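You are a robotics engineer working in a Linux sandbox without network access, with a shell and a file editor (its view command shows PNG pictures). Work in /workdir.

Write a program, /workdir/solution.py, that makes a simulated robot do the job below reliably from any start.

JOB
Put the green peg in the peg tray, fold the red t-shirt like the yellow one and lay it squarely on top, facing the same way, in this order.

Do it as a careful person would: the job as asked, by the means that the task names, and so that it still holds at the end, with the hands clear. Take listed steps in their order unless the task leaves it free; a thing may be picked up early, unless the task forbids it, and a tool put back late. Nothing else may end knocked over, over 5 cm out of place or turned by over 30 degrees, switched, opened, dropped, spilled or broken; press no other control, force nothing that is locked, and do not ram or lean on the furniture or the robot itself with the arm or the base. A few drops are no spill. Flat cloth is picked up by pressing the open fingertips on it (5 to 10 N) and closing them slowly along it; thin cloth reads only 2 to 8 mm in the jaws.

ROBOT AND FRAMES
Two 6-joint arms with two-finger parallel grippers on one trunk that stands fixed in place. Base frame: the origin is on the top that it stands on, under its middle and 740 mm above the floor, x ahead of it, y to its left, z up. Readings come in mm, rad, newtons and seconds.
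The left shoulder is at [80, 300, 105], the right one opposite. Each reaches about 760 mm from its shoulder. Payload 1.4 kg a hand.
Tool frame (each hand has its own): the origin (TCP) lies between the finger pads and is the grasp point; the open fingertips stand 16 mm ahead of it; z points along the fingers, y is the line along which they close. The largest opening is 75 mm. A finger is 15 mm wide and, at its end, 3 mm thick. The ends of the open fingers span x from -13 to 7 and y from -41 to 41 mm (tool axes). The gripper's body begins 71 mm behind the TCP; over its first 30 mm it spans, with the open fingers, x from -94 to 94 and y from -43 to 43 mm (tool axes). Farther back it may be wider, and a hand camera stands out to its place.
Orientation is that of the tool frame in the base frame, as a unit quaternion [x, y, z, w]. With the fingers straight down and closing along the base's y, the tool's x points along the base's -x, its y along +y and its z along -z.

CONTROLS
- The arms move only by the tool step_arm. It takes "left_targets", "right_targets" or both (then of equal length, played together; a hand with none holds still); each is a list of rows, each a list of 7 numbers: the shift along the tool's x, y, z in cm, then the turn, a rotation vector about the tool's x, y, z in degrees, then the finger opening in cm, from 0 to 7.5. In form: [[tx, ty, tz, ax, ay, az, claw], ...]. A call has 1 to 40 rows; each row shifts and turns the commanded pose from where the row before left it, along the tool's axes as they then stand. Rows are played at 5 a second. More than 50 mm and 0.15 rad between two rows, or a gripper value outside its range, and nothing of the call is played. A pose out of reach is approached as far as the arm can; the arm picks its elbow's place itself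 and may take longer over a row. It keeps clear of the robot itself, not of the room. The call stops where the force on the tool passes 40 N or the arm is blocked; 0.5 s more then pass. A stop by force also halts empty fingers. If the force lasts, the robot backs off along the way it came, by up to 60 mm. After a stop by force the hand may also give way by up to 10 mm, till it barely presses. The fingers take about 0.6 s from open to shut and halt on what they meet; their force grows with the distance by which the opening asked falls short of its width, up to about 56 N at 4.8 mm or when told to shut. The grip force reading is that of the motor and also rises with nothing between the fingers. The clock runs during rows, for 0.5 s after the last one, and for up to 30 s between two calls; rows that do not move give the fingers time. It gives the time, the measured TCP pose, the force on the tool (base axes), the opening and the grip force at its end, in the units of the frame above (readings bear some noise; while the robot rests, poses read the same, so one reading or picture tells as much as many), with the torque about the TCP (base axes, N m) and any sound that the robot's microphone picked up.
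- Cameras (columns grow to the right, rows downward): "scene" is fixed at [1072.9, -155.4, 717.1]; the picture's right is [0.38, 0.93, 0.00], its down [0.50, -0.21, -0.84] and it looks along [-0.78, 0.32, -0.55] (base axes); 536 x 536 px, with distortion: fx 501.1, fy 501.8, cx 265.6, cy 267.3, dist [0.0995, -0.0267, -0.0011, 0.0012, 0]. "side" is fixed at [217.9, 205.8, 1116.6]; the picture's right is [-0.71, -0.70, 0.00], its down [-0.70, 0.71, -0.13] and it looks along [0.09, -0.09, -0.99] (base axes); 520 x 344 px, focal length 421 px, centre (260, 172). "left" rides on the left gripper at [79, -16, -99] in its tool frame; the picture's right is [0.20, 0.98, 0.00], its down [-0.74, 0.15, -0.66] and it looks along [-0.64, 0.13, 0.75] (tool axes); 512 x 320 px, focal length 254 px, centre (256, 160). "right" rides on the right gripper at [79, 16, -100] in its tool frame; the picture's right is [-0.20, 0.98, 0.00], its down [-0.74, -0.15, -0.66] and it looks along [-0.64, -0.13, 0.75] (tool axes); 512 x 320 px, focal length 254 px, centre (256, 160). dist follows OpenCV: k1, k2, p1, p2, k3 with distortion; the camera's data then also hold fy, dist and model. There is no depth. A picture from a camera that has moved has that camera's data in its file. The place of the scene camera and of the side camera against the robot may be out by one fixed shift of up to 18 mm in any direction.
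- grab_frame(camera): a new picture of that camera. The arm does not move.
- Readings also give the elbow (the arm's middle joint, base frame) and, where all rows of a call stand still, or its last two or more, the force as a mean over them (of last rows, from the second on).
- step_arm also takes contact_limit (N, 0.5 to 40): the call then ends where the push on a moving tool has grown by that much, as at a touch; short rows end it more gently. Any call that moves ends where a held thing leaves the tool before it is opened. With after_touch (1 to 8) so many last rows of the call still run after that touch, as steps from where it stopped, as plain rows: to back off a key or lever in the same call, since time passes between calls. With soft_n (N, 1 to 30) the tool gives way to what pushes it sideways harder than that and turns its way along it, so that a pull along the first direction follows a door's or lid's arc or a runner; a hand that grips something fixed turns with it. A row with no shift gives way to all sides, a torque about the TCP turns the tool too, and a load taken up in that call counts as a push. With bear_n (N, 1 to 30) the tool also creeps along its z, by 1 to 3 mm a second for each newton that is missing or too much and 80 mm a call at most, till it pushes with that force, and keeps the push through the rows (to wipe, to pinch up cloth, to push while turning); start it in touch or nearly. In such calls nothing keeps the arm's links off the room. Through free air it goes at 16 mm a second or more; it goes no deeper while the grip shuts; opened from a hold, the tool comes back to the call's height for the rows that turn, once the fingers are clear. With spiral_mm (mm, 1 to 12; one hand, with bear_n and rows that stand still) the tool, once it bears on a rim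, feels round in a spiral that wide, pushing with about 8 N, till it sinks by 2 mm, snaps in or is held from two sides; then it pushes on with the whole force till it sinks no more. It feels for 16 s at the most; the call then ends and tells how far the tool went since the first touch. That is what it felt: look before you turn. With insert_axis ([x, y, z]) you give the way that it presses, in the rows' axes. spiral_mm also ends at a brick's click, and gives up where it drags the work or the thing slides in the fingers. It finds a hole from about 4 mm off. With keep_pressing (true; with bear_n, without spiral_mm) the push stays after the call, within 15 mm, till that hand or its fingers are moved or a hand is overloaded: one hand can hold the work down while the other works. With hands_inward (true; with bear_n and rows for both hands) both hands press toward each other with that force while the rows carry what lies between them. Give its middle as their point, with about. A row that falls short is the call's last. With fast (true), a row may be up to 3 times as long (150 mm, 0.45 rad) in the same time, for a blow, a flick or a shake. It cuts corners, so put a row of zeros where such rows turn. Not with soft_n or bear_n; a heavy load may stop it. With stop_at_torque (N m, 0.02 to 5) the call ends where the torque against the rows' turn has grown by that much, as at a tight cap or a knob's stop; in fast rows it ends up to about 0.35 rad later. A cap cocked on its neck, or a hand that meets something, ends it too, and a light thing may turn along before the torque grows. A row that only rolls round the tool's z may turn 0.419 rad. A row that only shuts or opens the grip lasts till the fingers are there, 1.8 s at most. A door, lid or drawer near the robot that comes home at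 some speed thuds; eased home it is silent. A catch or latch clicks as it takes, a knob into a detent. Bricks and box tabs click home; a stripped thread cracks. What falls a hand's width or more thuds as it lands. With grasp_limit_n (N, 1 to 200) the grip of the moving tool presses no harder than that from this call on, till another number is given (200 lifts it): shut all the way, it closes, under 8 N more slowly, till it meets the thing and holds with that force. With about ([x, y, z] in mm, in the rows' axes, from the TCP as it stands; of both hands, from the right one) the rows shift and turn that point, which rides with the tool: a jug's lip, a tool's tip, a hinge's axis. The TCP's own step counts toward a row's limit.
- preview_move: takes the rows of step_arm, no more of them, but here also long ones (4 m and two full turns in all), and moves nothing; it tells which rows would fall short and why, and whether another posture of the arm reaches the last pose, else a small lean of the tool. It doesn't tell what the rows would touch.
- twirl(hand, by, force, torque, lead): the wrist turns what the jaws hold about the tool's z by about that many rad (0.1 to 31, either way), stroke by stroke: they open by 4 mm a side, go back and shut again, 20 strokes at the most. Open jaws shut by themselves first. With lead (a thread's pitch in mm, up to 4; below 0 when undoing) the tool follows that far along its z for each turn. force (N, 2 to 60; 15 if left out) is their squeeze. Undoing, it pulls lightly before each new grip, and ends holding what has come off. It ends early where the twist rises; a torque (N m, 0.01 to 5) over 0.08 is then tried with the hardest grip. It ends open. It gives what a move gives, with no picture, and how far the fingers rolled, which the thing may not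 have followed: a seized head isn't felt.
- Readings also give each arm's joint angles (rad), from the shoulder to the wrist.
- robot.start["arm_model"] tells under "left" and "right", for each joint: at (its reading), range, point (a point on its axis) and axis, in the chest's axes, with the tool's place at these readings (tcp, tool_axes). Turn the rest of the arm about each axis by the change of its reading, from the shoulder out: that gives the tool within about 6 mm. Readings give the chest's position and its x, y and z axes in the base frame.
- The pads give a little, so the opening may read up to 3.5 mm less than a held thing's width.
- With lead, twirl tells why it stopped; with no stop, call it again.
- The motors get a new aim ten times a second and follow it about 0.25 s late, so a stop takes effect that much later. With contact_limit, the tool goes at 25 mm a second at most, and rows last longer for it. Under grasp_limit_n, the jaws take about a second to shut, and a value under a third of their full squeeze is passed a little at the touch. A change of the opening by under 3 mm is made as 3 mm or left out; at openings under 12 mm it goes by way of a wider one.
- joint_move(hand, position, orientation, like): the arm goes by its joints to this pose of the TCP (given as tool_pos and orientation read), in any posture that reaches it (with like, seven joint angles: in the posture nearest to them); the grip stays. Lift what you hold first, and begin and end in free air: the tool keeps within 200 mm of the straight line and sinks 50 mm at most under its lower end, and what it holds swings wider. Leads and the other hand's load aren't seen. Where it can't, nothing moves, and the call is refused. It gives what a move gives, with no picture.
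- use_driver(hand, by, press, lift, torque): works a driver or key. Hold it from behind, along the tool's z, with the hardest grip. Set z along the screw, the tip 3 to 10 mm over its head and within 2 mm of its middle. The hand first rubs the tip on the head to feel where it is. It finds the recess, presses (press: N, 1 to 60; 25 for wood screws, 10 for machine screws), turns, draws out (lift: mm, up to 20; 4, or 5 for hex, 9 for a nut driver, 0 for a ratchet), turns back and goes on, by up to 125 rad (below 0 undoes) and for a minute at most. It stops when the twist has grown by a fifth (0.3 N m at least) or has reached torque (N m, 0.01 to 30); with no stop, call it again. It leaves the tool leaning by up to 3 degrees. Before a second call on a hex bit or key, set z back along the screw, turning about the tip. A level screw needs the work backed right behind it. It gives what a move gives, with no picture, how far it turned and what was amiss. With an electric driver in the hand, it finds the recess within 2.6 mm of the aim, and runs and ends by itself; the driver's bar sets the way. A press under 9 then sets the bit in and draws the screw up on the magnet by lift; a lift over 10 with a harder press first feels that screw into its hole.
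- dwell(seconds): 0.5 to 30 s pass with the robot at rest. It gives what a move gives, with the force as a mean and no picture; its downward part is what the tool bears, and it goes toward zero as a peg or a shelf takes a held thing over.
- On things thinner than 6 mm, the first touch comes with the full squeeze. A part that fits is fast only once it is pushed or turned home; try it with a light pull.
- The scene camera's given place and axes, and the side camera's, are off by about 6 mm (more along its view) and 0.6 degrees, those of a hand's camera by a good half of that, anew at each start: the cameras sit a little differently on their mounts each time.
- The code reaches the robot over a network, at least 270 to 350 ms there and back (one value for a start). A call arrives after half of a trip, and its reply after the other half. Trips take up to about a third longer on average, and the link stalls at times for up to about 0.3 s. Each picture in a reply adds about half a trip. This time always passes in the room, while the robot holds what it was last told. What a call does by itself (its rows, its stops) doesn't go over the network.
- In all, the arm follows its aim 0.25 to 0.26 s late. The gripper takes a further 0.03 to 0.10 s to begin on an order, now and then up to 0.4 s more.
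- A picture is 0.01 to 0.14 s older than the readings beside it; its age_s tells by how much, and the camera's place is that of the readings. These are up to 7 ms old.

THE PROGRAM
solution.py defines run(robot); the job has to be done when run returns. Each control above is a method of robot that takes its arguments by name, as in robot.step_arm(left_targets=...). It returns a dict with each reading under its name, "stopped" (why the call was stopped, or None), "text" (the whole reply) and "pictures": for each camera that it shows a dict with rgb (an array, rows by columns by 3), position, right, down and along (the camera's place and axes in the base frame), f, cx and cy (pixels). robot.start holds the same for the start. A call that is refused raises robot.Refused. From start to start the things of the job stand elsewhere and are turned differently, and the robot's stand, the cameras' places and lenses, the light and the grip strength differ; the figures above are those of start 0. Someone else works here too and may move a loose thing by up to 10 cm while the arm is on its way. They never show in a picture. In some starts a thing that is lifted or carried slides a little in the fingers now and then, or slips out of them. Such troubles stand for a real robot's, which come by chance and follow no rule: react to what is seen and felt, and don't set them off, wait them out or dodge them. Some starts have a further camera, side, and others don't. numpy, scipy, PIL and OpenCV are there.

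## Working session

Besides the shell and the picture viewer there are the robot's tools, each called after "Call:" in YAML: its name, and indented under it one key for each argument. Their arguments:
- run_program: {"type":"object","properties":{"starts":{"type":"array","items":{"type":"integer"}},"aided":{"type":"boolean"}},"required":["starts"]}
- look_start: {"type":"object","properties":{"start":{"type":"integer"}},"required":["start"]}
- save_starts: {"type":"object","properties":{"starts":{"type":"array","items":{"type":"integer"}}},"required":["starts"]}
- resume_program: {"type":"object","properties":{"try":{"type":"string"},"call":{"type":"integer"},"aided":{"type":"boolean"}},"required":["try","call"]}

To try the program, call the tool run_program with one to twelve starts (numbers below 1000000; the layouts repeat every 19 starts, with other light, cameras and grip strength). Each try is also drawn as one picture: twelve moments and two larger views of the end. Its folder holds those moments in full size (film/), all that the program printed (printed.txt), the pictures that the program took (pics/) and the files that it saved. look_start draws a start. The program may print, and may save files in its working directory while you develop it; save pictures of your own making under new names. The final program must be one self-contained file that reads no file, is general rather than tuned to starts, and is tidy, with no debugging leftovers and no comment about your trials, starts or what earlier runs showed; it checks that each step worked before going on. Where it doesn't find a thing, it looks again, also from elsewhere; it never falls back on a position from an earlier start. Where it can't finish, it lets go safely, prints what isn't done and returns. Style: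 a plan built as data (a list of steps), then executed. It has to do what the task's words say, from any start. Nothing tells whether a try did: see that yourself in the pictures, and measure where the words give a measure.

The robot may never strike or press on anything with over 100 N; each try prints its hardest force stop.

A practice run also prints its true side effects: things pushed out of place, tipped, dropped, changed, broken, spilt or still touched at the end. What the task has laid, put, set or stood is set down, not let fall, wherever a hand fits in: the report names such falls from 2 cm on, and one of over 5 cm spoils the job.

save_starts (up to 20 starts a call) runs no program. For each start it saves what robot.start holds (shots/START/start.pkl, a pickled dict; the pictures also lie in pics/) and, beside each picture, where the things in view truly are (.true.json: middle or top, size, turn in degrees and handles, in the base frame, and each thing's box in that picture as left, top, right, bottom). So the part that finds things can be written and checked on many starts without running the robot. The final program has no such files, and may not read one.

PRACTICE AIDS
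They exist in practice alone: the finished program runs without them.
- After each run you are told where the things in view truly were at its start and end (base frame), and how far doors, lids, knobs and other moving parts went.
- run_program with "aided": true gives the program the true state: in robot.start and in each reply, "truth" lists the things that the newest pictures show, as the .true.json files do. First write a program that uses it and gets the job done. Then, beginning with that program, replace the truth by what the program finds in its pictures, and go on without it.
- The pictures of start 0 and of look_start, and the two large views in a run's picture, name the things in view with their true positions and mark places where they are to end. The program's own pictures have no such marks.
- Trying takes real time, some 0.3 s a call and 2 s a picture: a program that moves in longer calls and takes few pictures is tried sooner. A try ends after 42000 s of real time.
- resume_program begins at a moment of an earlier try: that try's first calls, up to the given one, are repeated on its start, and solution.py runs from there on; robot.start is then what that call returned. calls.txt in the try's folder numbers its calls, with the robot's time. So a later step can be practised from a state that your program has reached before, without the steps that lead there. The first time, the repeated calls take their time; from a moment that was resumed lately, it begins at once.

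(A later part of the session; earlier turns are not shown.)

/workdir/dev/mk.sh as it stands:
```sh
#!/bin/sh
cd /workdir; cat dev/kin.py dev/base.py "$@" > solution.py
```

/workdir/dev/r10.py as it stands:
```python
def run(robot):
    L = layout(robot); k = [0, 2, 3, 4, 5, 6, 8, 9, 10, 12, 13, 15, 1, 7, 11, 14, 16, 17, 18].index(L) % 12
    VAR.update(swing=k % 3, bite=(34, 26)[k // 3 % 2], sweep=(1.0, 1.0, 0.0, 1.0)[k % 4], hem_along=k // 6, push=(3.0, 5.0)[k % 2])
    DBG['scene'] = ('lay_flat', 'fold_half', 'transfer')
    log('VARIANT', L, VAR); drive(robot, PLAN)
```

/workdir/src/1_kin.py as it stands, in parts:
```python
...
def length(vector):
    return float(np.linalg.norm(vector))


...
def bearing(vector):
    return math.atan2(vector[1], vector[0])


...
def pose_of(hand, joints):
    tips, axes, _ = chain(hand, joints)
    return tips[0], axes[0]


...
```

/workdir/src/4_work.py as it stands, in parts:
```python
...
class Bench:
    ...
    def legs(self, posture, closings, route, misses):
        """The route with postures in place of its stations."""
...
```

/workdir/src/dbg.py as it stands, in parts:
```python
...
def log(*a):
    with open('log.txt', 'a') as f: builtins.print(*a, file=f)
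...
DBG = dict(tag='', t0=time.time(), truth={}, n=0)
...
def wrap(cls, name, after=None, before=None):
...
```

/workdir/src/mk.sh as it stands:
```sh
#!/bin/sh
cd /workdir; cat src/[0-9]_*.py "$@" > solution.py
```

```bash
cd /workdir; cat >> src/dbg.py <<'E'
def after_legs(s, legs, posture, closings, route, misses):
    for leg, plan in zip(legs, route):
        for q, st in zip(leg.postures, plan.postures):
            for h in q:
                e = length(pose_of(h, q[h])[0] - st.places[h] - misses[h])
                if e > 2: log('   SHORT', DBG['tag'], h, st.places[h], round(e))
    if DBG['tag'] == 'transfer': log('   attitudes', [(round(math.degrees(bearing(R[:, 0]))), round(math.degrees(math.asin(R[2, 0]))), round(math.degrees(math.acos(-R[2, 2])))) for leg in legs[1:3] for q in leg.postures for R in [pose_of('left', q['left'])[1]]])
def after_stance(s, r, pinches, *a):
    for h, q in r[0].items():
        R = pose_of(h, q)[1]; tilt = math.degrees(math.acos(min(1, -R[2, 2]))); off = math.degrees(math.acos(min(1, R[:, 1] @ r[1][h]))); slant = math.degrees(math.asin(R[2, 1]))
        if tilt > 30 or off > 10 or abs(slant) > 2: log('   STANCE', DBG['tag'], h, pinches[h].point, 'tilt', round(tilt), 'off', round(off), 'slant', round(slant, 1))
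wrap(Bench, 'legs', after_legs); wrap(Bench, 'stance', after_stance)
E
src/mk.sh src/dbg.py dev/r10.py; python3 dev/fake2.py $(seq 0 18) | cut -c1-170
```

```text
start 0 cpu 3.0 clock 211.1
   STANCE bare_hem right [ 438.1 -322.8    3. ] tilt 38 off 11 slant -7.8
   STANCE fold_inner right [199.5  -8.4   3. ] tilt 5 off 3 slant 2.7
   STANCE fold_half right [ 477.8 -224.8    5. ] tilt 43 off 0 slant 0.1
   attitudes [(-173, -1, 62), (-176, -1, 58), (-179, 0, 55), (-179, 0, 54), (-179, 0, 54), (-179, 0, 54)]
start 1 cpu 2.7 clock 201.8
   STANCE put_peg left [   6. -282.    4.] tilt 5 off 4 slant 4.3
   STANCE bare_hem right [ 430.1 -322.6    3. ] tilt 36 off 10 slant -7.8
   STANCE fold_half right [ 449.8 -224.8    5. ] tilt 37 off 0 slant 0.1
   attitudes [(179, -1, 57), (176, 0, 54), (176, 0, 54), (176, 0, 54), (176, 0, 54), (176, 0, 54)]
start 2 cpu 2.8 clock 213.7
   STANCE bare_hem right [ 438.1 -322.8    3. ] tilt 38 off 11 slant -7.8
   STANCE fold_inner right [199.5  -8.4   3. ] tilt 5 off 3 slant 2.7
   STANCE fold_half right [ 477.8 -224.8    5. ] tilt 43 off 0 slant 0.1
   attitudes [(-160, -3, 72), (-163, -3, 67), (-168, -3, 61), (-173, 0, 56), (-175, 0, 55), (-175, 0, 54)]
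start 3 cpu 2.9 clock 198.5
   STANCE bare_hem right [ 436.6 -314.8    3. ] tilt 38 off 11 slant -8.2
   STANCE fold_inner right [199.5  43.6   3. ] tilt 10 off 10 slant 10.0
   STANCE fold_inner left [478.  -47.3   3. ] tilt 22 off 4 slant -3.5
   STANCE fold_half right [ 477.8 -176.8    5. ] tilt 44 off 0 slant 0.3
   attitudes [(-163, -6, 74), (-166, -6, 70), (-169, -5, 66), (-172, -6, 62), (-174, -6, 60), (-174, -5, 59)]
start 4 cpu 2.9 clock 203.4
   STANCE bare_hem right [ 440.4 -313.7    3. ] tilt 36 off 13 slant -9.8
WARN lay_flat LIMIT left [189.5 -25.4 406.7] [-45.  -35.9 109.   87.4 -87.3 -84. ]
   STANCE fold_inner right [199.2  47.6   3. ] tilt 11 off 11 slant 10.5
   STANCE fold_inner left [478.  -43.3   3. ] tilt 24 off 4 slant -3.6
   STANCE fold_half right [ 477.8 -180.8    5. ] tilt 44 off 0 slant 0.3
WARN fold_half CLOSE  5
   attitudes [(-169, -3, 66), (-172, -2, 62), (-176, -1, 57), (-179, 0, 55), (-179, 0, 54), (-179, 0, 54)]
start 5 cpu 2.8 clock 201.1
   STANCE bare_hem right [ 438.4 -313.7    3. ] tilt 35 off 12 slant -9.6
WARN lay_flat LIMIT left [189.5 -25.4 406.7] [-45.  -35.9 109.   87.4 -87.3 -84. ]
   STANCE fold_inner right [175.2  47.6   3. ] tilt 16 off 4 slant 3.3
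WARN fold_inner POLE right [159.4  29.  -18.2] 47
   STANCE fold_half right [ 455.8 -180.8    5. ] tilt 39 off 1 slant 0.3
   attitudes [(-173, 0, 54), (-173, 0, 54), (-173, 0, 54), (-173, 0, 54), (-173, 0, 54), (-173, 0, 54)]
start 6 cpu 2.9 clock 210.8
   STANCE bare_hem right [ 440.4 -313.7    3. ] tilt 36 off 13 slant -9.8
WARN lay_flat LIMIT left [190.5 -25.7 406.8] [-44.7 -35.9 109.   87.3 -87.3 -83.8]
   STANCE fold_inner right [199.2  47.6   3. ] tilt 11 off 11 slant 10.5
   STANCE fold_inner left [478.  -43.3   3. ] tilt 24 off 4 slant -3.6
   STANCE fold_half right [ 477.8 -180.8    5. ] tilt 44 off 0 slant 0.3
WARN fold_half CLOSE  3
   attitudes [(-154, -4, 74), (-157, -3, 69), (-163, -4, 63), (-168, -2, 58), (-170, 0, 55), (-171, 0, 55)]
start 7 cpu 2.9 clock 215.4
   STANCE bare_hem right [ 438.1 -322.8    3. ] tilt 38 off 11 slant -7.8
   STANCE fold_inner right [199.5  -8.4   3. ] tilt 5 off 3 slant 2.7
   STANCE fold_half right [ 477.8 -224.8    5. ] tilt 43 off 0 slant 0.1
   attitudes [(-151, -3, 78), (-155, -3, 72), (-161, -4, 66), (-166, -2, 60), (-169, -1, 57), (-171, 0, 56)]
start 8 cpu 2.9 clock 199.4
   STANCE bare_hem right [ 436.6 -314.8    3. ] tilt 38 off 11 slant -8.2
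   STANCE fold_inner right [199.5  43.6   3. ] tilt 7 off 7 slant 7.0
   STANCE fold_half right [ 477.8 -176.8    5. ] tilt 44 off 0 slant 0.3
   attitudes [(-155, -6, 77), (-158, -6, 73), (-163, -6, 68), (-166, -6, 63), (-168, -6, 61), (-169, -5, 60)]
start 9 cpu 2.8 clock 210.1
   STANCE bare_hem right [ 438.1 -322.8    3. ] tilt 38 off 11 slant -7.8
WARN fold_inner LIMIT right [ 196.4 -286.5  104. ] [-20.1  36.6  65.5  87.4  36.9 -23.8]
   STANCE fold_half right [ 477.8 -224.8    5. ] tilt 43 off 0 slant 0.1
   attitudes [(-160, -5, 74), (-163, -4, 70), (-167, -3, 65), (-172, -1, 60), (-174, -1, 58), (-176, -2, 57)]
start 10 cpu 2.7 clock 210.9
   STANCE bare_hem right [ 414.1 -322.6    3. ] tilt 40 off 10 slant 7.6
   STANCE fold_half right [ 433.8 -224.8    5. ] tilt 33 off 0 slant 0.1
WARN fold_half CLOSE  15
   attitudes [(-176, 0, 54), (-176, 0, 54), (-176, 0, 54), (-176, 0, 54), (-176, 0, 54), (-176, 0, 54)]
start 11 cpu 2.9 clock 206.0
   STANCE bare_hem right [ 436.6 -314.8    3. ] tilt 38 off 11 slant -8.2
   STANCE fold_inner right [199.5  43.6   3. ] tilt 10 off 10 slant 10.0
   STANCE fold_inner left [478.  -47.3   3. ] tilt 22 off 4 slant -3.5
   STANCE fold_half right [ 477.8 -176.8    5. ] tilt 44 off 0 slant 0.3
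   attitudes [(-153, -5, 75), (-157, -4, 70), (-162, -5, 65), (-166, -2, 61), (-168, -1, 58), (-169, -1, 57)]
start 12 cpu 2.7 clock 195.3
   STANCE bare_hem right [ 441.9 -321.7    3. ] tilt 37 off 12 slant -9.3
   STANCE fold_half right [ 477.8 -228.8    5. ] tilt 43 off 0 slant 0.1
   attitudes [(-174, -3, 64), (-177, -1, 60), (179, 0, 56), (178, 0, 54), (178, 0, 54), (178, 0, 54)]
start 13 cpu 2.7 clock 205.5
   STANCE bare_hem right [ 440.4 -313.7    3. ] tilt 36 off 13 slant -9.8
WARN lay_flat LIMIT left [188.5 -25.3 406.3] [-45.3 -35.9 108.9  87.4 -87.1 -83.8]
   STANCE fold_inner right [199.2  47.6   3. ] tilt 8 off 8 slant 8.0
   STANCE fold_half right [ 477.8 -180.8    5. ] tilt 44 off 0 slant 0.3
   attitudes [(-180, -1, 57), (178, 0, 55), (178, 0, 54), (178, 0, 54), (178, 0, 54), (178, 0, 54)]
start 14 cpu 2.7 clock 201.4
   STANCE bare_hem right [ 441.9 -321.7    3. ] tilt 37 off 12 slant -9.3
   STANCE fold_inner right [199.3  -4.4   3. ] tilt 5 off 3 slant 3.2
   STANCE fold_half right [ 477.8 -228.8    5. ] tilt 43 off 0 slant 0.1
   attitudes [(-165, -3, 69), (-168, -3, 64), (-172, -1, 59), (-177, 0, 55), (-177, 0, 54), (-177, 0, 54)]
start 15 cpu 2.6 clock 201.2
   STANCE bare_hem right [ 412.  -321.5    3. ] tilt 30 off 8 slant -6.3
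   STANCE fold_half right [ 427.8 -228.8    5. ] tilt 32 off 1 slant 0.8
WARN fold_half CLOSE  9
   attitudes [(-175, 0, 54), (-175, 0, 54), (-175, 0, 54), (-175, 0, 54), (-175, 0, 54), (-175, 0, 54)]
start 16 cpu 2.6 clock 204.7
   STANCE bare_hem right [ 441.9 -321.7    3. ] tilt 37 off 12 slant -9.3
   STANCE fold_inner right [183.3  -4.4   3. ] tilt 5 off 3 slant 2.5
   STANCE fold_half right [ 463.8 -228.8    5. ] tilt 40 off 0 slant 0.1
   attitudes [(-178, -1, 58), (179, 0, 55), (179, 0, 54), (179, 0, 54), (179, 0, 54), (179, 0, 54)]
start 17 cpu 2.8 clock 213.3
WARN open_heap OWN right [  24.2 -262.5  111.6]
WARN open_heap LIMIT right [ -12.8 -310.6  248.1] [-24.3 -33.9  97.3  87.4  -4.9  45.7]
WARN open_heap OWN left [209.7 -17.5  12.7]
WARN bare_hem OWN left [229.  -20.1  58.6]
WARN lay_flat LIMIT right [ -19.3 -369.9  451.9] [-27.9 -25.6  53.5  87.4  -0.8 -45.1]
   STANCE fold_inner right [31.3 -4.4  3. ] tilt 39 off 12 slant 11.6
WARN fold_inner OWN right [  25.2 -255.1   15.6]
WARN fold_outer OWN right [  -5.  -354.5  118.7]
   STANCE fold_half left [ 311.8 -103.2    5. ] tilt 7 off 3 slant 3.2
   STANCE fold_half right [ 311.8 -228.8    5. ] tilt 7 off 2 slant 2.3
WARN fold_half OWN right [  16.4 -219.9  121.4]
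WARN fold_half CLOSE  -4
   STANCE transfer left [ -47.7 -167.     6. ] tilt 7 off 6 slant -6.1
   attitudes [(174, 0, 54), (174, 0, 54), (174, 0, 54), (174, 0, 54), (174, 0, 54), (174, 0, 54)]
start 18 cpu 2.7 clock 200.3
   STANCE bare_hem right [ 424.1 -322.8    3. ] tilt 45 off 10 slant 8.6
   STANCE fold_half right [ 443.8 -224.8    5. ] tilt 35 off 0 slant 0.1
WARN fold_half CLOSE  15
   attitudes [(-178, 0, 55), (-178, 0, 54), (-178, 0, 54), (-178, 0, 54), (-178, 0, 54), (-178, 0, 54)]
```

```bash
cd /workdir && ls src dev runs && wc -l src/*.py
```

```text
dev:
balls.pkl
base.py
chk1.py
col.pkl
col.py
e1.py
e2.py
e3.py
e4.py
fake.py
fake2.py
fit2.py
fit3.py
fit4.py
fitcol.py
fitj.py
kin.py
m_scene_0.png
m_scene_1.png
m_scene_2.png
m_side_0.png
m_side_1.png
m_side_2.png
mk.sh
mont.py
mot0.py
o.png
o2.png
o5.png
opt0.py
ortho.py
r10.py
show.py
tr.py
tr2.py
vt.py

runs:
002_start0
003_start0
003_start10
003_start3
003_start5
004_start0
004_start1
004_start10
004_start12
004_start13
004_start15
004_start16
004_start3
004_start4
004_start9
005_start0
005_start1
005_start10
005_start12
005_start13
005_start14
005_start16
005_start3
005_start9
006_start18
006_start2
006_start6
009_start0
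009_start11
009_start12
009_start14
009_start2
009_start3
009_start4
009_start5
009_start6
009_start7
009_start8
009_start9

src:
1_kin.py
2_arms.py
3_see.py
4_work.py
5_job.py
dbg.py
mk.sh
  183 src/1_kin.py
  141 src/2_arms.py
  172 src/3_see.py
  166 src/4_work.py
  246 src/5_job.py
   79 src/dbg.py
  987 total
```

```bash
cd /workdir && cat src/1_kin.py src/2_arms.py
```

```text
"""Put the green peg in its tray, then fold the red t-shirt and lay it on the pile.

Lengths are in mm.  All places are in the table's frame: the base frame turned so that ALONG runs
along the table's front edge, toward the pile, and INWARD away from that edge.  A hand's place is
that of its fingertips.
"""
import math
from collections import namedtuple

import cv2
import numpy as np
from scipy import ndimage
from scipy.spatial.transform import Rotation

# ---------------------------------------------------------------------------------- geometry

ALONG, INWARD, UP = np.eye(3)
FLAT = np.array([1.0, 1.0, 0.0])


def at(x, y, z=0.0):
    return np.array([x, y, z], float)


def length(vector):
    return float(np.linalg.norm(vector))


def unit(vector):
    return vector / max(length(vector), 1e-9)


def toward(angle):
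    return at(math.cos(angle), math.sin(angle))


def bearing(vector):
    return math.atan2(vector[1], vector[0])


def left_of(vector):
    return at(-vector[1], vector[0])


def turned(angle):
    return np.column_stack([toward(angle), left_of(toward(angle)), UP])


def wrapped(angle, period=2 * math.pi):
    return (angle + period / 2) % period - period / 2


# -------------------------------------------------------------------------------- kinematics

HANDS = ("left", "right")
MOUNT_ANGLE = math.pi / 4
TO_TABLE = turned(-MOUNT_ANGLE)
FOOT = {"left": TO_TABLE @ at(60, 300), "right": TO_TABLE @ at(60, -300)}
POLE = unit(TO_TABLE @ at(-0.28, 0, 1))
TIP = at(-3, 0, 16)
SHOULDER_OUT, SHOULDER_UP, UPPER_ARM, FOREARM, FOREARM_BEND = 20.0, 105.0, 264.0, 252.2, 0.2402
WRIST, HAND, CRANK = 74.0, 166.3 + TIP[2], 44.0 + TIP[0]
LOW = np.array([-2.5 - MOUNT_ANGLE, -1.53, 0.30, -1.535, -1.535, -2.059])
HIGH = np.array([2.5 - MOUNT_ANGLE, 2.05, 3.05, 1.535, 1.535, 2.059])
PARKED = {"left": np.array([0.55, -0.55, 1.9, 1.0, 0, 0]), "right": np.array([-1.45, -0.45, 1.8, 1.0, 0, 0])}

# Balls that cover a hand (tool axes) and, after them, the links behind it.
HAND_BALLS = np.array([[79, 0, -99], [30, 0, -120], [-44, 0, -105], [-70, 0, -88], [-20, 0, -45], [-44, 0, -166]]) - TIP
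RADII = np.array([24, 18, 50, 40, 28, 45, 40, 48, 40, 42, 45, 55, 45.0])


def chain(hand, joints):
    """Fingertip places, tool axes and covering balls for rows of (pan, shoulder, elbow, pitch, yaw, roll)."""
    pan, lift, bend, pitch, yaw, roll = np.atleast_2d(joints).T[:, :, None]
    out, side = np.cos(pan) * ALONG + np.sin(pan) * INWARD, np.cos(pan) * INWARD - np.sin(pan) * ALONG

    def ray(angle):
        return np.sin(angle) * out + np.cos(angle) * UP

    shoulder = FOOT[hand] + SHOULDER_UP * UP + SHOULDER_OUT * out
    elbow = shoulder + UPPER_ARM * ray(lift)
    wrist = elbow + FOREARM * ray(lift + bend - FOREARM_BEND)
    link, belly = ray(lift + bend + pitch), ray(lift + bend + pitch + math.pi / 2)
    knuckle = wrist + WRIST * link
    z, flank = np.cos(yaw) * link + np.sin(yaw) * side, np.cos(yaw) * side - np.sin(yaw) * link
    x, y = np.cos(roll) * belly + np.sin(roll) * flank, np.cos(roll) * flank - np.sin(roll) * belly
    tips, axes = knuckle + HAND * z + CRANK * x, np.stack([x, y, z], 2)
    links = [knuckle - 55 * belly, wrist, wrist - 35 * belly, (2 * wrist + elbow) / 3, (wrist + 2 * elbow) / 3,
             elbow, (elbow + shoulder) / 2]
    balls = np.concatenate([tips[:, None] + np.einsum("nij,kj->nki", axes, HAND_BALLS), np.stack(links, 1)], 1)
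    return tips, axes, balls


def pose_of(hand, joints):
    tips, axes, _ = chain(hand, joints)
    return tips[0], axes[0]


def reach_with(hand, tip, wrists):
    """Joints that bring the fingertips to tip with each row of (slope, yaw, roll), and the spans they need."""
    slope, yaw, roll = wrists.T
    ahead = WRIST + HAND * np.cos(yaw) - CRANK * np.sin(roll) * np.sin(yaw)
    aside = HAND * np.sin(yaw) + CRANK * np.sin(roll) * np.cos(yaw)
    offset = (tip - FOOT[hand]) * FLAT
    swing = np.arcsin(np.clip(aside / max(length(offset), 1.0), -0.99, 0.99))
    out = length(offset) * np.cos(swing) - SHOULDER_OUT - ahead * np.sin(slope) - CRANK * np.cos(roll) * np.cos(slope)
    up = tip[2] - SHOULDER_UP - ahead * np.cos(slope) + CRANK * np.cos(roll) * np.sin(slope)
    span = np.hypot(out, up)
    cosine = np.clip((span ** 2 - UPPER_ARM ** 2 - FOREARM ** 2) / (2 * UPPER_ARM * FOREARM), -0.999, 0.9999)
    bend = np.arccos(cosine) + FOREARM_BEND
    lift = np.arctan2(out, up) - np.arctan2(FOREARM * np.sqrt(1 - cosine ** 2), UPPER_ARM + FOREARM * cosine)
    return np.stack([bearing(offset) - swing, lift, bend, slope - lift - bend, yaw, roll], 1), span


def joints_for(hand, tip, axes):
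    x, _, z = axes.T
    out = unit((tip - HAND * z - CRANK * x - FOOT[hand]) * FLAT)
    slope = wrapped(math.atan2(z @ out, z[2]) - 2.5) + 2.5
    belly = math.cos(slope) * out - math.sin(slope) * UP
    yaw = math.asin(np.clip(z @ left_of(out), -1, 1))
    roll = math.atan2(x @ np.cross(z, belly), x @ belly)
    return reach_with(hand, tip, np.array([[slope, yaw, roll]]))[0][0]


# A hand's goal: where its fingertips go, and wishes (tool axis number, direction, weight) for its attitude.
Goal = namedtuple("Goal", "tip wishes")


def strain(hand, goal, wrists, boxes):
    """How far each candidate wrist misses the wishes, the joint ranges and the room it needs; and its balls."""
    joints, span = reach_with(hand, goal.tip, wrists)
    _, axes, balls = chain(hand, joints)
    near = balls[:, :9]
    terms = [weight * (axes[:, :, axis] - direction) for axis, direction, weight in goal.wishes]
    terms.append(0.6 * np.maximum(0, span - 498)[:, None])
    terms.append(60 * np.maximum(0, np.maximum(LOW + 0.1 - joints, joints - HIGH + 0.1)))
    overlaps = [RADII + 5 - balls[:, :, 2], RADII + 62 - np.linalg.norm(np.cross(balls, POLE), axis=2)]
    for other, foot in FOOT.items():
        count, room = (6, 80) if other == hand else (9, 70)
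        overlaps.append(RADII[:count] + room - np.linalg.norm((balls[:, :count] - foot) * FLAT, axis=2))
    for box in boxes:
        outside = np.abs((near - box.centre * FLAT) @ turned(box.angle)) - at(*np.divide(box.size, 2), box.centre[2])
        overlaps.append(RADII[:9] + 5 - np.linalg.norm(np.maximum(0, outside), axis=2))
    return np.concatenate(terms + [0.3 * np.maximum(0, overlap) for overlap in overlaps], 1), balls


def solve(goals, start, boxes, idle=None, keep=0.25):
    """The posture near start that best meets the hands' goals, and its remaining strain."""
    first = np.concatenate([[start[hand][1:4].sum(), *start[hand][4:]] for hand in goals])
    count = len(first)
    resting = [chain(hand, joints)[2] for hand, joints in (idle or {}).items()]

    def residuals(wrists):
        terms, bodies = [keep * (wrists - first)], list(resting)
        for index, (hand, goal) in enumerate(goals.items()):
            term, balls = strain(hand, goal, wrists[:, 3 * index:3 * index + 3], boxes)
            terms.append(term)
            bodies.append(balls)
        if len(bodies) == 2:
            gaps = np.linalg.norm(bodies[0][:, :, None] - bodies[1][:, None], axis=3) - RADII[:, None] - RADII
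            terms.append(0.15 * np.maximum(0, 35 - gaps).reshape(len(wrists), -1))
        return np.concatenate(terms, 1)

    wrists, probes = first, np.vstack([np.zeros(count), 1e-5 * np.eye(count)])
    for _ in range(30):
        rows = residuals(wrists + probes)
        slopes = (rows[1:] - rows[0]) / 1e-5
        step = -np.linalg.solve(slopes @ slopes.T + 0.3 * np.eye(count), slopes @ rows[0])
        trials = wrists + np.outer([0, 1, 0.5, 0.25, 0.1, 0.03], step * min(1, 0.5 / (np.abs(step).max() + 1e-9)))
        costs = (residuals(trials) ** 2).sum(1)
        wrists = trials[costs.argmin()]
        if costs.min() > costs[0] - 1e-3:
            break
    posture = {hand: reach_with(hand, goal.tip, wrists[None, 3 * index:3 * index + 3])[0][0]
               for index, (hand, goal) in enumerate(goals.items())}
    return posture, float((residuals(wrists[None])[0, count:] ** 2).sum())


def solve_afresh(hand, goal, boxes):
    """One arm's best joints for a goal, from whichever way round the wrist gets there."""
    slope = 2.9 - max(0.0, goal.tip[2] - 100) / 250
    seeds = reach_with(hand, goal.tip, np.array([[slope, 0, roll] for roll in (-1.4, 0, 1.4)]))[0]
    return min((solve({hand: goal}, {hand: seed}, boxes, keep=0.02) for seed in seeds), key=lambda found: found[1])


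# ------------------------------------------------------------------------------------ motion

FRICTION = np.radians([0.45, 0.8, 0.9, 2.2, 2.0, 1.3])
SAG = np.radians([0, 0.3, -0.2, 0.6, 0, 0])
STIFFNESS = 1000.0 * np.array([80, 80, 80, 10, 10, 10])
FULL_STEP, FULL_TURN, MOST_ROWS = 46.0, 0.14, 40
CLEAR_HEIGHT = 115.0

# A stretch of motion: postures to pass, the finger opening at its end, and the longest step of a row.
Leg = namedtuple("Leg", "postures opening step rows", defaults=(FULL_STEP, 1))


class Setback(Exception):
    """A step did not go as planned; the scene has to be looked at again."""


def pressing(posture, force):
    """The aim at which the soft joints make the fingertips bear straight down with force."""
    aims = {}
    for hand, joints in posture.items():
        heights = chain(hand, joints + np.vstack([np.zeros(6), 1e-4 * np.eye(6)]))[0][:, 2]
        aims[hand] = joints - force * (heights[1:] - heights[0]) / 1e-4 / STIFFNESS
    return aims


def paced(aims, leg):
    """Poses along the joint aims, for each hand, spaced evenly and no farther apart than the leg allows."""
    knots = np.arange(len(aims))
    fine = np.linspace(0, knots[-1], 16 * knots[-1] + 1)

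    def between(hand, places):
        joints = np.array([aim[hand] for aim in aims])
        return chain(hand, np.stack([np.interp(places, knots, column) for column in joints.T], 1))[:2]

    effort = np.full(len(fine) - 1, 1e-6)
    for hand in aims[0]:
        tips, axes = between(hand, fine)
        turns = np.arccos(np.clip((np.einsum("nij,nij->n", axes[1:], axes[:-1]) - 1) / 2, -1, 1))
        shifts = np.linalg.norm(np.diff(tips, axis=0), axis=1)
        effort = np.maximum(effort, np.maximum(shifts / leg.step, turns / (FULL_TURN * max(1, leg.step / FULL_STEP))))
    total = np.concatenate([[0], np.cumsum(effort)])
    marks = np.linspace(0, total[-1], max(math.ceil(total[-1]), leg.rows) + 1)[1:]
    return {hand: list(zip(*between(hand, np.interp(marks, total, fine)))) for hand in aims[0]}


class Arms:
    """Plans and plays the arms' moves, aiming each joint ahead by what its friction holds back."""

    def __init__(self, robot):
        self.robot, self.reading, self.boxes = robot, robot.start, []
        self.aim = {hand: self.pose(hand) for hand in HANDS}
        self.claw = {hand: min(75.0, self.opening(hand)) for hand in HANDS}
        self.lead = {hand: np.array([FRICTION - SAG, -FRICTION - SAG]) for hand in HANDS}

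    def pose(self, hand):
        axes = TO_TABLE @ Rotation.from_quat(self.reading[hand + "_orientation"]).as_matrix()
        return TO_TABLE @ self.reading[hand + "_tool_pos"] + axes @ TIP, axes

    def opening(self, hand):
        return self.reading[hand + "_opening"]

    def posture(self, hands=HANDS):
        return {hand: joints_for(hand, *self.pose(hand)) for hand in hands}

    def through(self, posture, stations, idle=None):
        """The postures that meet each station's goals in turn, from posture on, and their mean strain."""
        if idle is None:
            idle = self.posture([hand for hand in HANDS if hand not in posture])
        postures, total = [], 0.0
        for goals in stations:
            posture, cost = solve(goals, posture, self.boxes, idle)
            postures.append(posture)
            total += cost
        return postures, total / len(stations)

    def shifted(self, posture, shift):
        """The posture with the fingertips moved by shift (one for all, or one a hand) in the same attitude."""
        goals = {}
        for hand, joints in posture.items():
            tip, axes = pose_of(hand, joints)
            goals[hand] = Goal(tip + (shift[hand] if isinstance(shift, dict) else shift),
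                               [(1, axes[:, 1], 8.0), (2, axes[:, 2], 4.0)])
        return self.through(posture, [goals])[0][0]

    def raised(self, posture, height=CLEAR_HEIGHT):
        return self.shifted(posture, {hand: UP * max(0.0, height - pose_of(hand, joints)[0][2])
                                      for hand, joints in posture.items()})

    def travel(self, posture, opening):
        """Go to posture from above, over everything on the table."""
        way = [self.raised(self.posture(posture)), self.raised(posture), self.shifted(posture, 12 * UP)]
        self.move([Leg(way[:1], None), Leg(way[1:], opening), Leg([posture], opening, 12)], learn=True)

    def park(self):
        if any(np.abs(joints - PARKED[hand]).max() > 0.15 for hand, joints in self.posture().items()):
            self.move([Leg([self.raised(self.posture()), PARKED], None)])

    def move(self, legs, learn=False, **options):
        """Play the legs; with learn, note how far the joints trail their aims at the end."""
        hands = list(legs[0].postures[0])
        posture = self.posture(hands)
        aims = [{hand: joints_for(hand, *self.aim[hand]) for hand in hands}]
        lead = {hand: aims[0][hand] - posture[hand] for hand in hands}
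        run_up = {hand: np.zeros(6) for hand in hands}
        claw, paths = dict(self.claw), {hand: [] for hand in hands}
        for leg in legs:
            aims = aims[-1:]
            for following in leg.postures:
                for hand in hands:
                    change = following[hand] - posture[hand]
                    run_up[hand] = change + np.where(change * run_up[hand] >= 0, run_up[hand], 0)
                    lead[hand] = np.select([change > 0.002, change < -0.002], self.lead[hand], lead[hand])
                posture = following
                aims.append({hand: np.clip(posture[hand] + lead[hand], LOW + 0.01, HIGH - 0.01) for hand in hands})
            for hand, poses in paced(aims, leg).items():
                openings = np.linspace(claw[hand], claw[hand] if leg.opening is None else leg.opening, len(poses) + 1)
                paths[hand] += [(*pose, opening) for pose, opening in zip(poses, openings[1:])]
                claw[hand] = openings[-1]
        for first in range(0, len(paths[hands[0]]), MOST_ROWS):
            self.play({hand: path[first:first + MOST_ROWS] for hand, path in paths.items()},
                      fast=any(leg.step > FULL_STEP for leg in legs), **options)
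        for hand, joints in self.posture(hands if learn else []).items():
            for known, moved in zip(self.lead[hand], (run_up[hand] > 0.03, run_up[hand] < -0.03)):
                known[moved] += 0.6 * np.clip(aims[-1][hand] - joints - known, -FRICTION, FRICTION)[moved]

    def play(self, paths, **options):
        for hand, path in paths.items():
            rows = []
            for tip, axes, opening in path:
                last_tip, last_axes = self.aim[hand]
                shift = last_axes.T @ (tip - axes @ TIP - last_tip) + TIP
                turn = Rotation.from_matrix(last_axes.T @ axes).as_rotvec(degrees=True)
                rows.append([*(shift / 10).tolist(), *turn.tolist(), float(opening) / 10])
                self.aim[hand], self.claw[hand] = (tip, axes), opening
            options[hand + "_targets"] = rows
        self.reading = self.robot.step_arm(**options)
        if self.reading["stopped"] or "out of reach" in self.reading["text"]:
            self.aim.update({hand: self.pose(hand) for hand in paths})
            raise Setback(self.reading["stopped"] or "a pose was out of reach")
```

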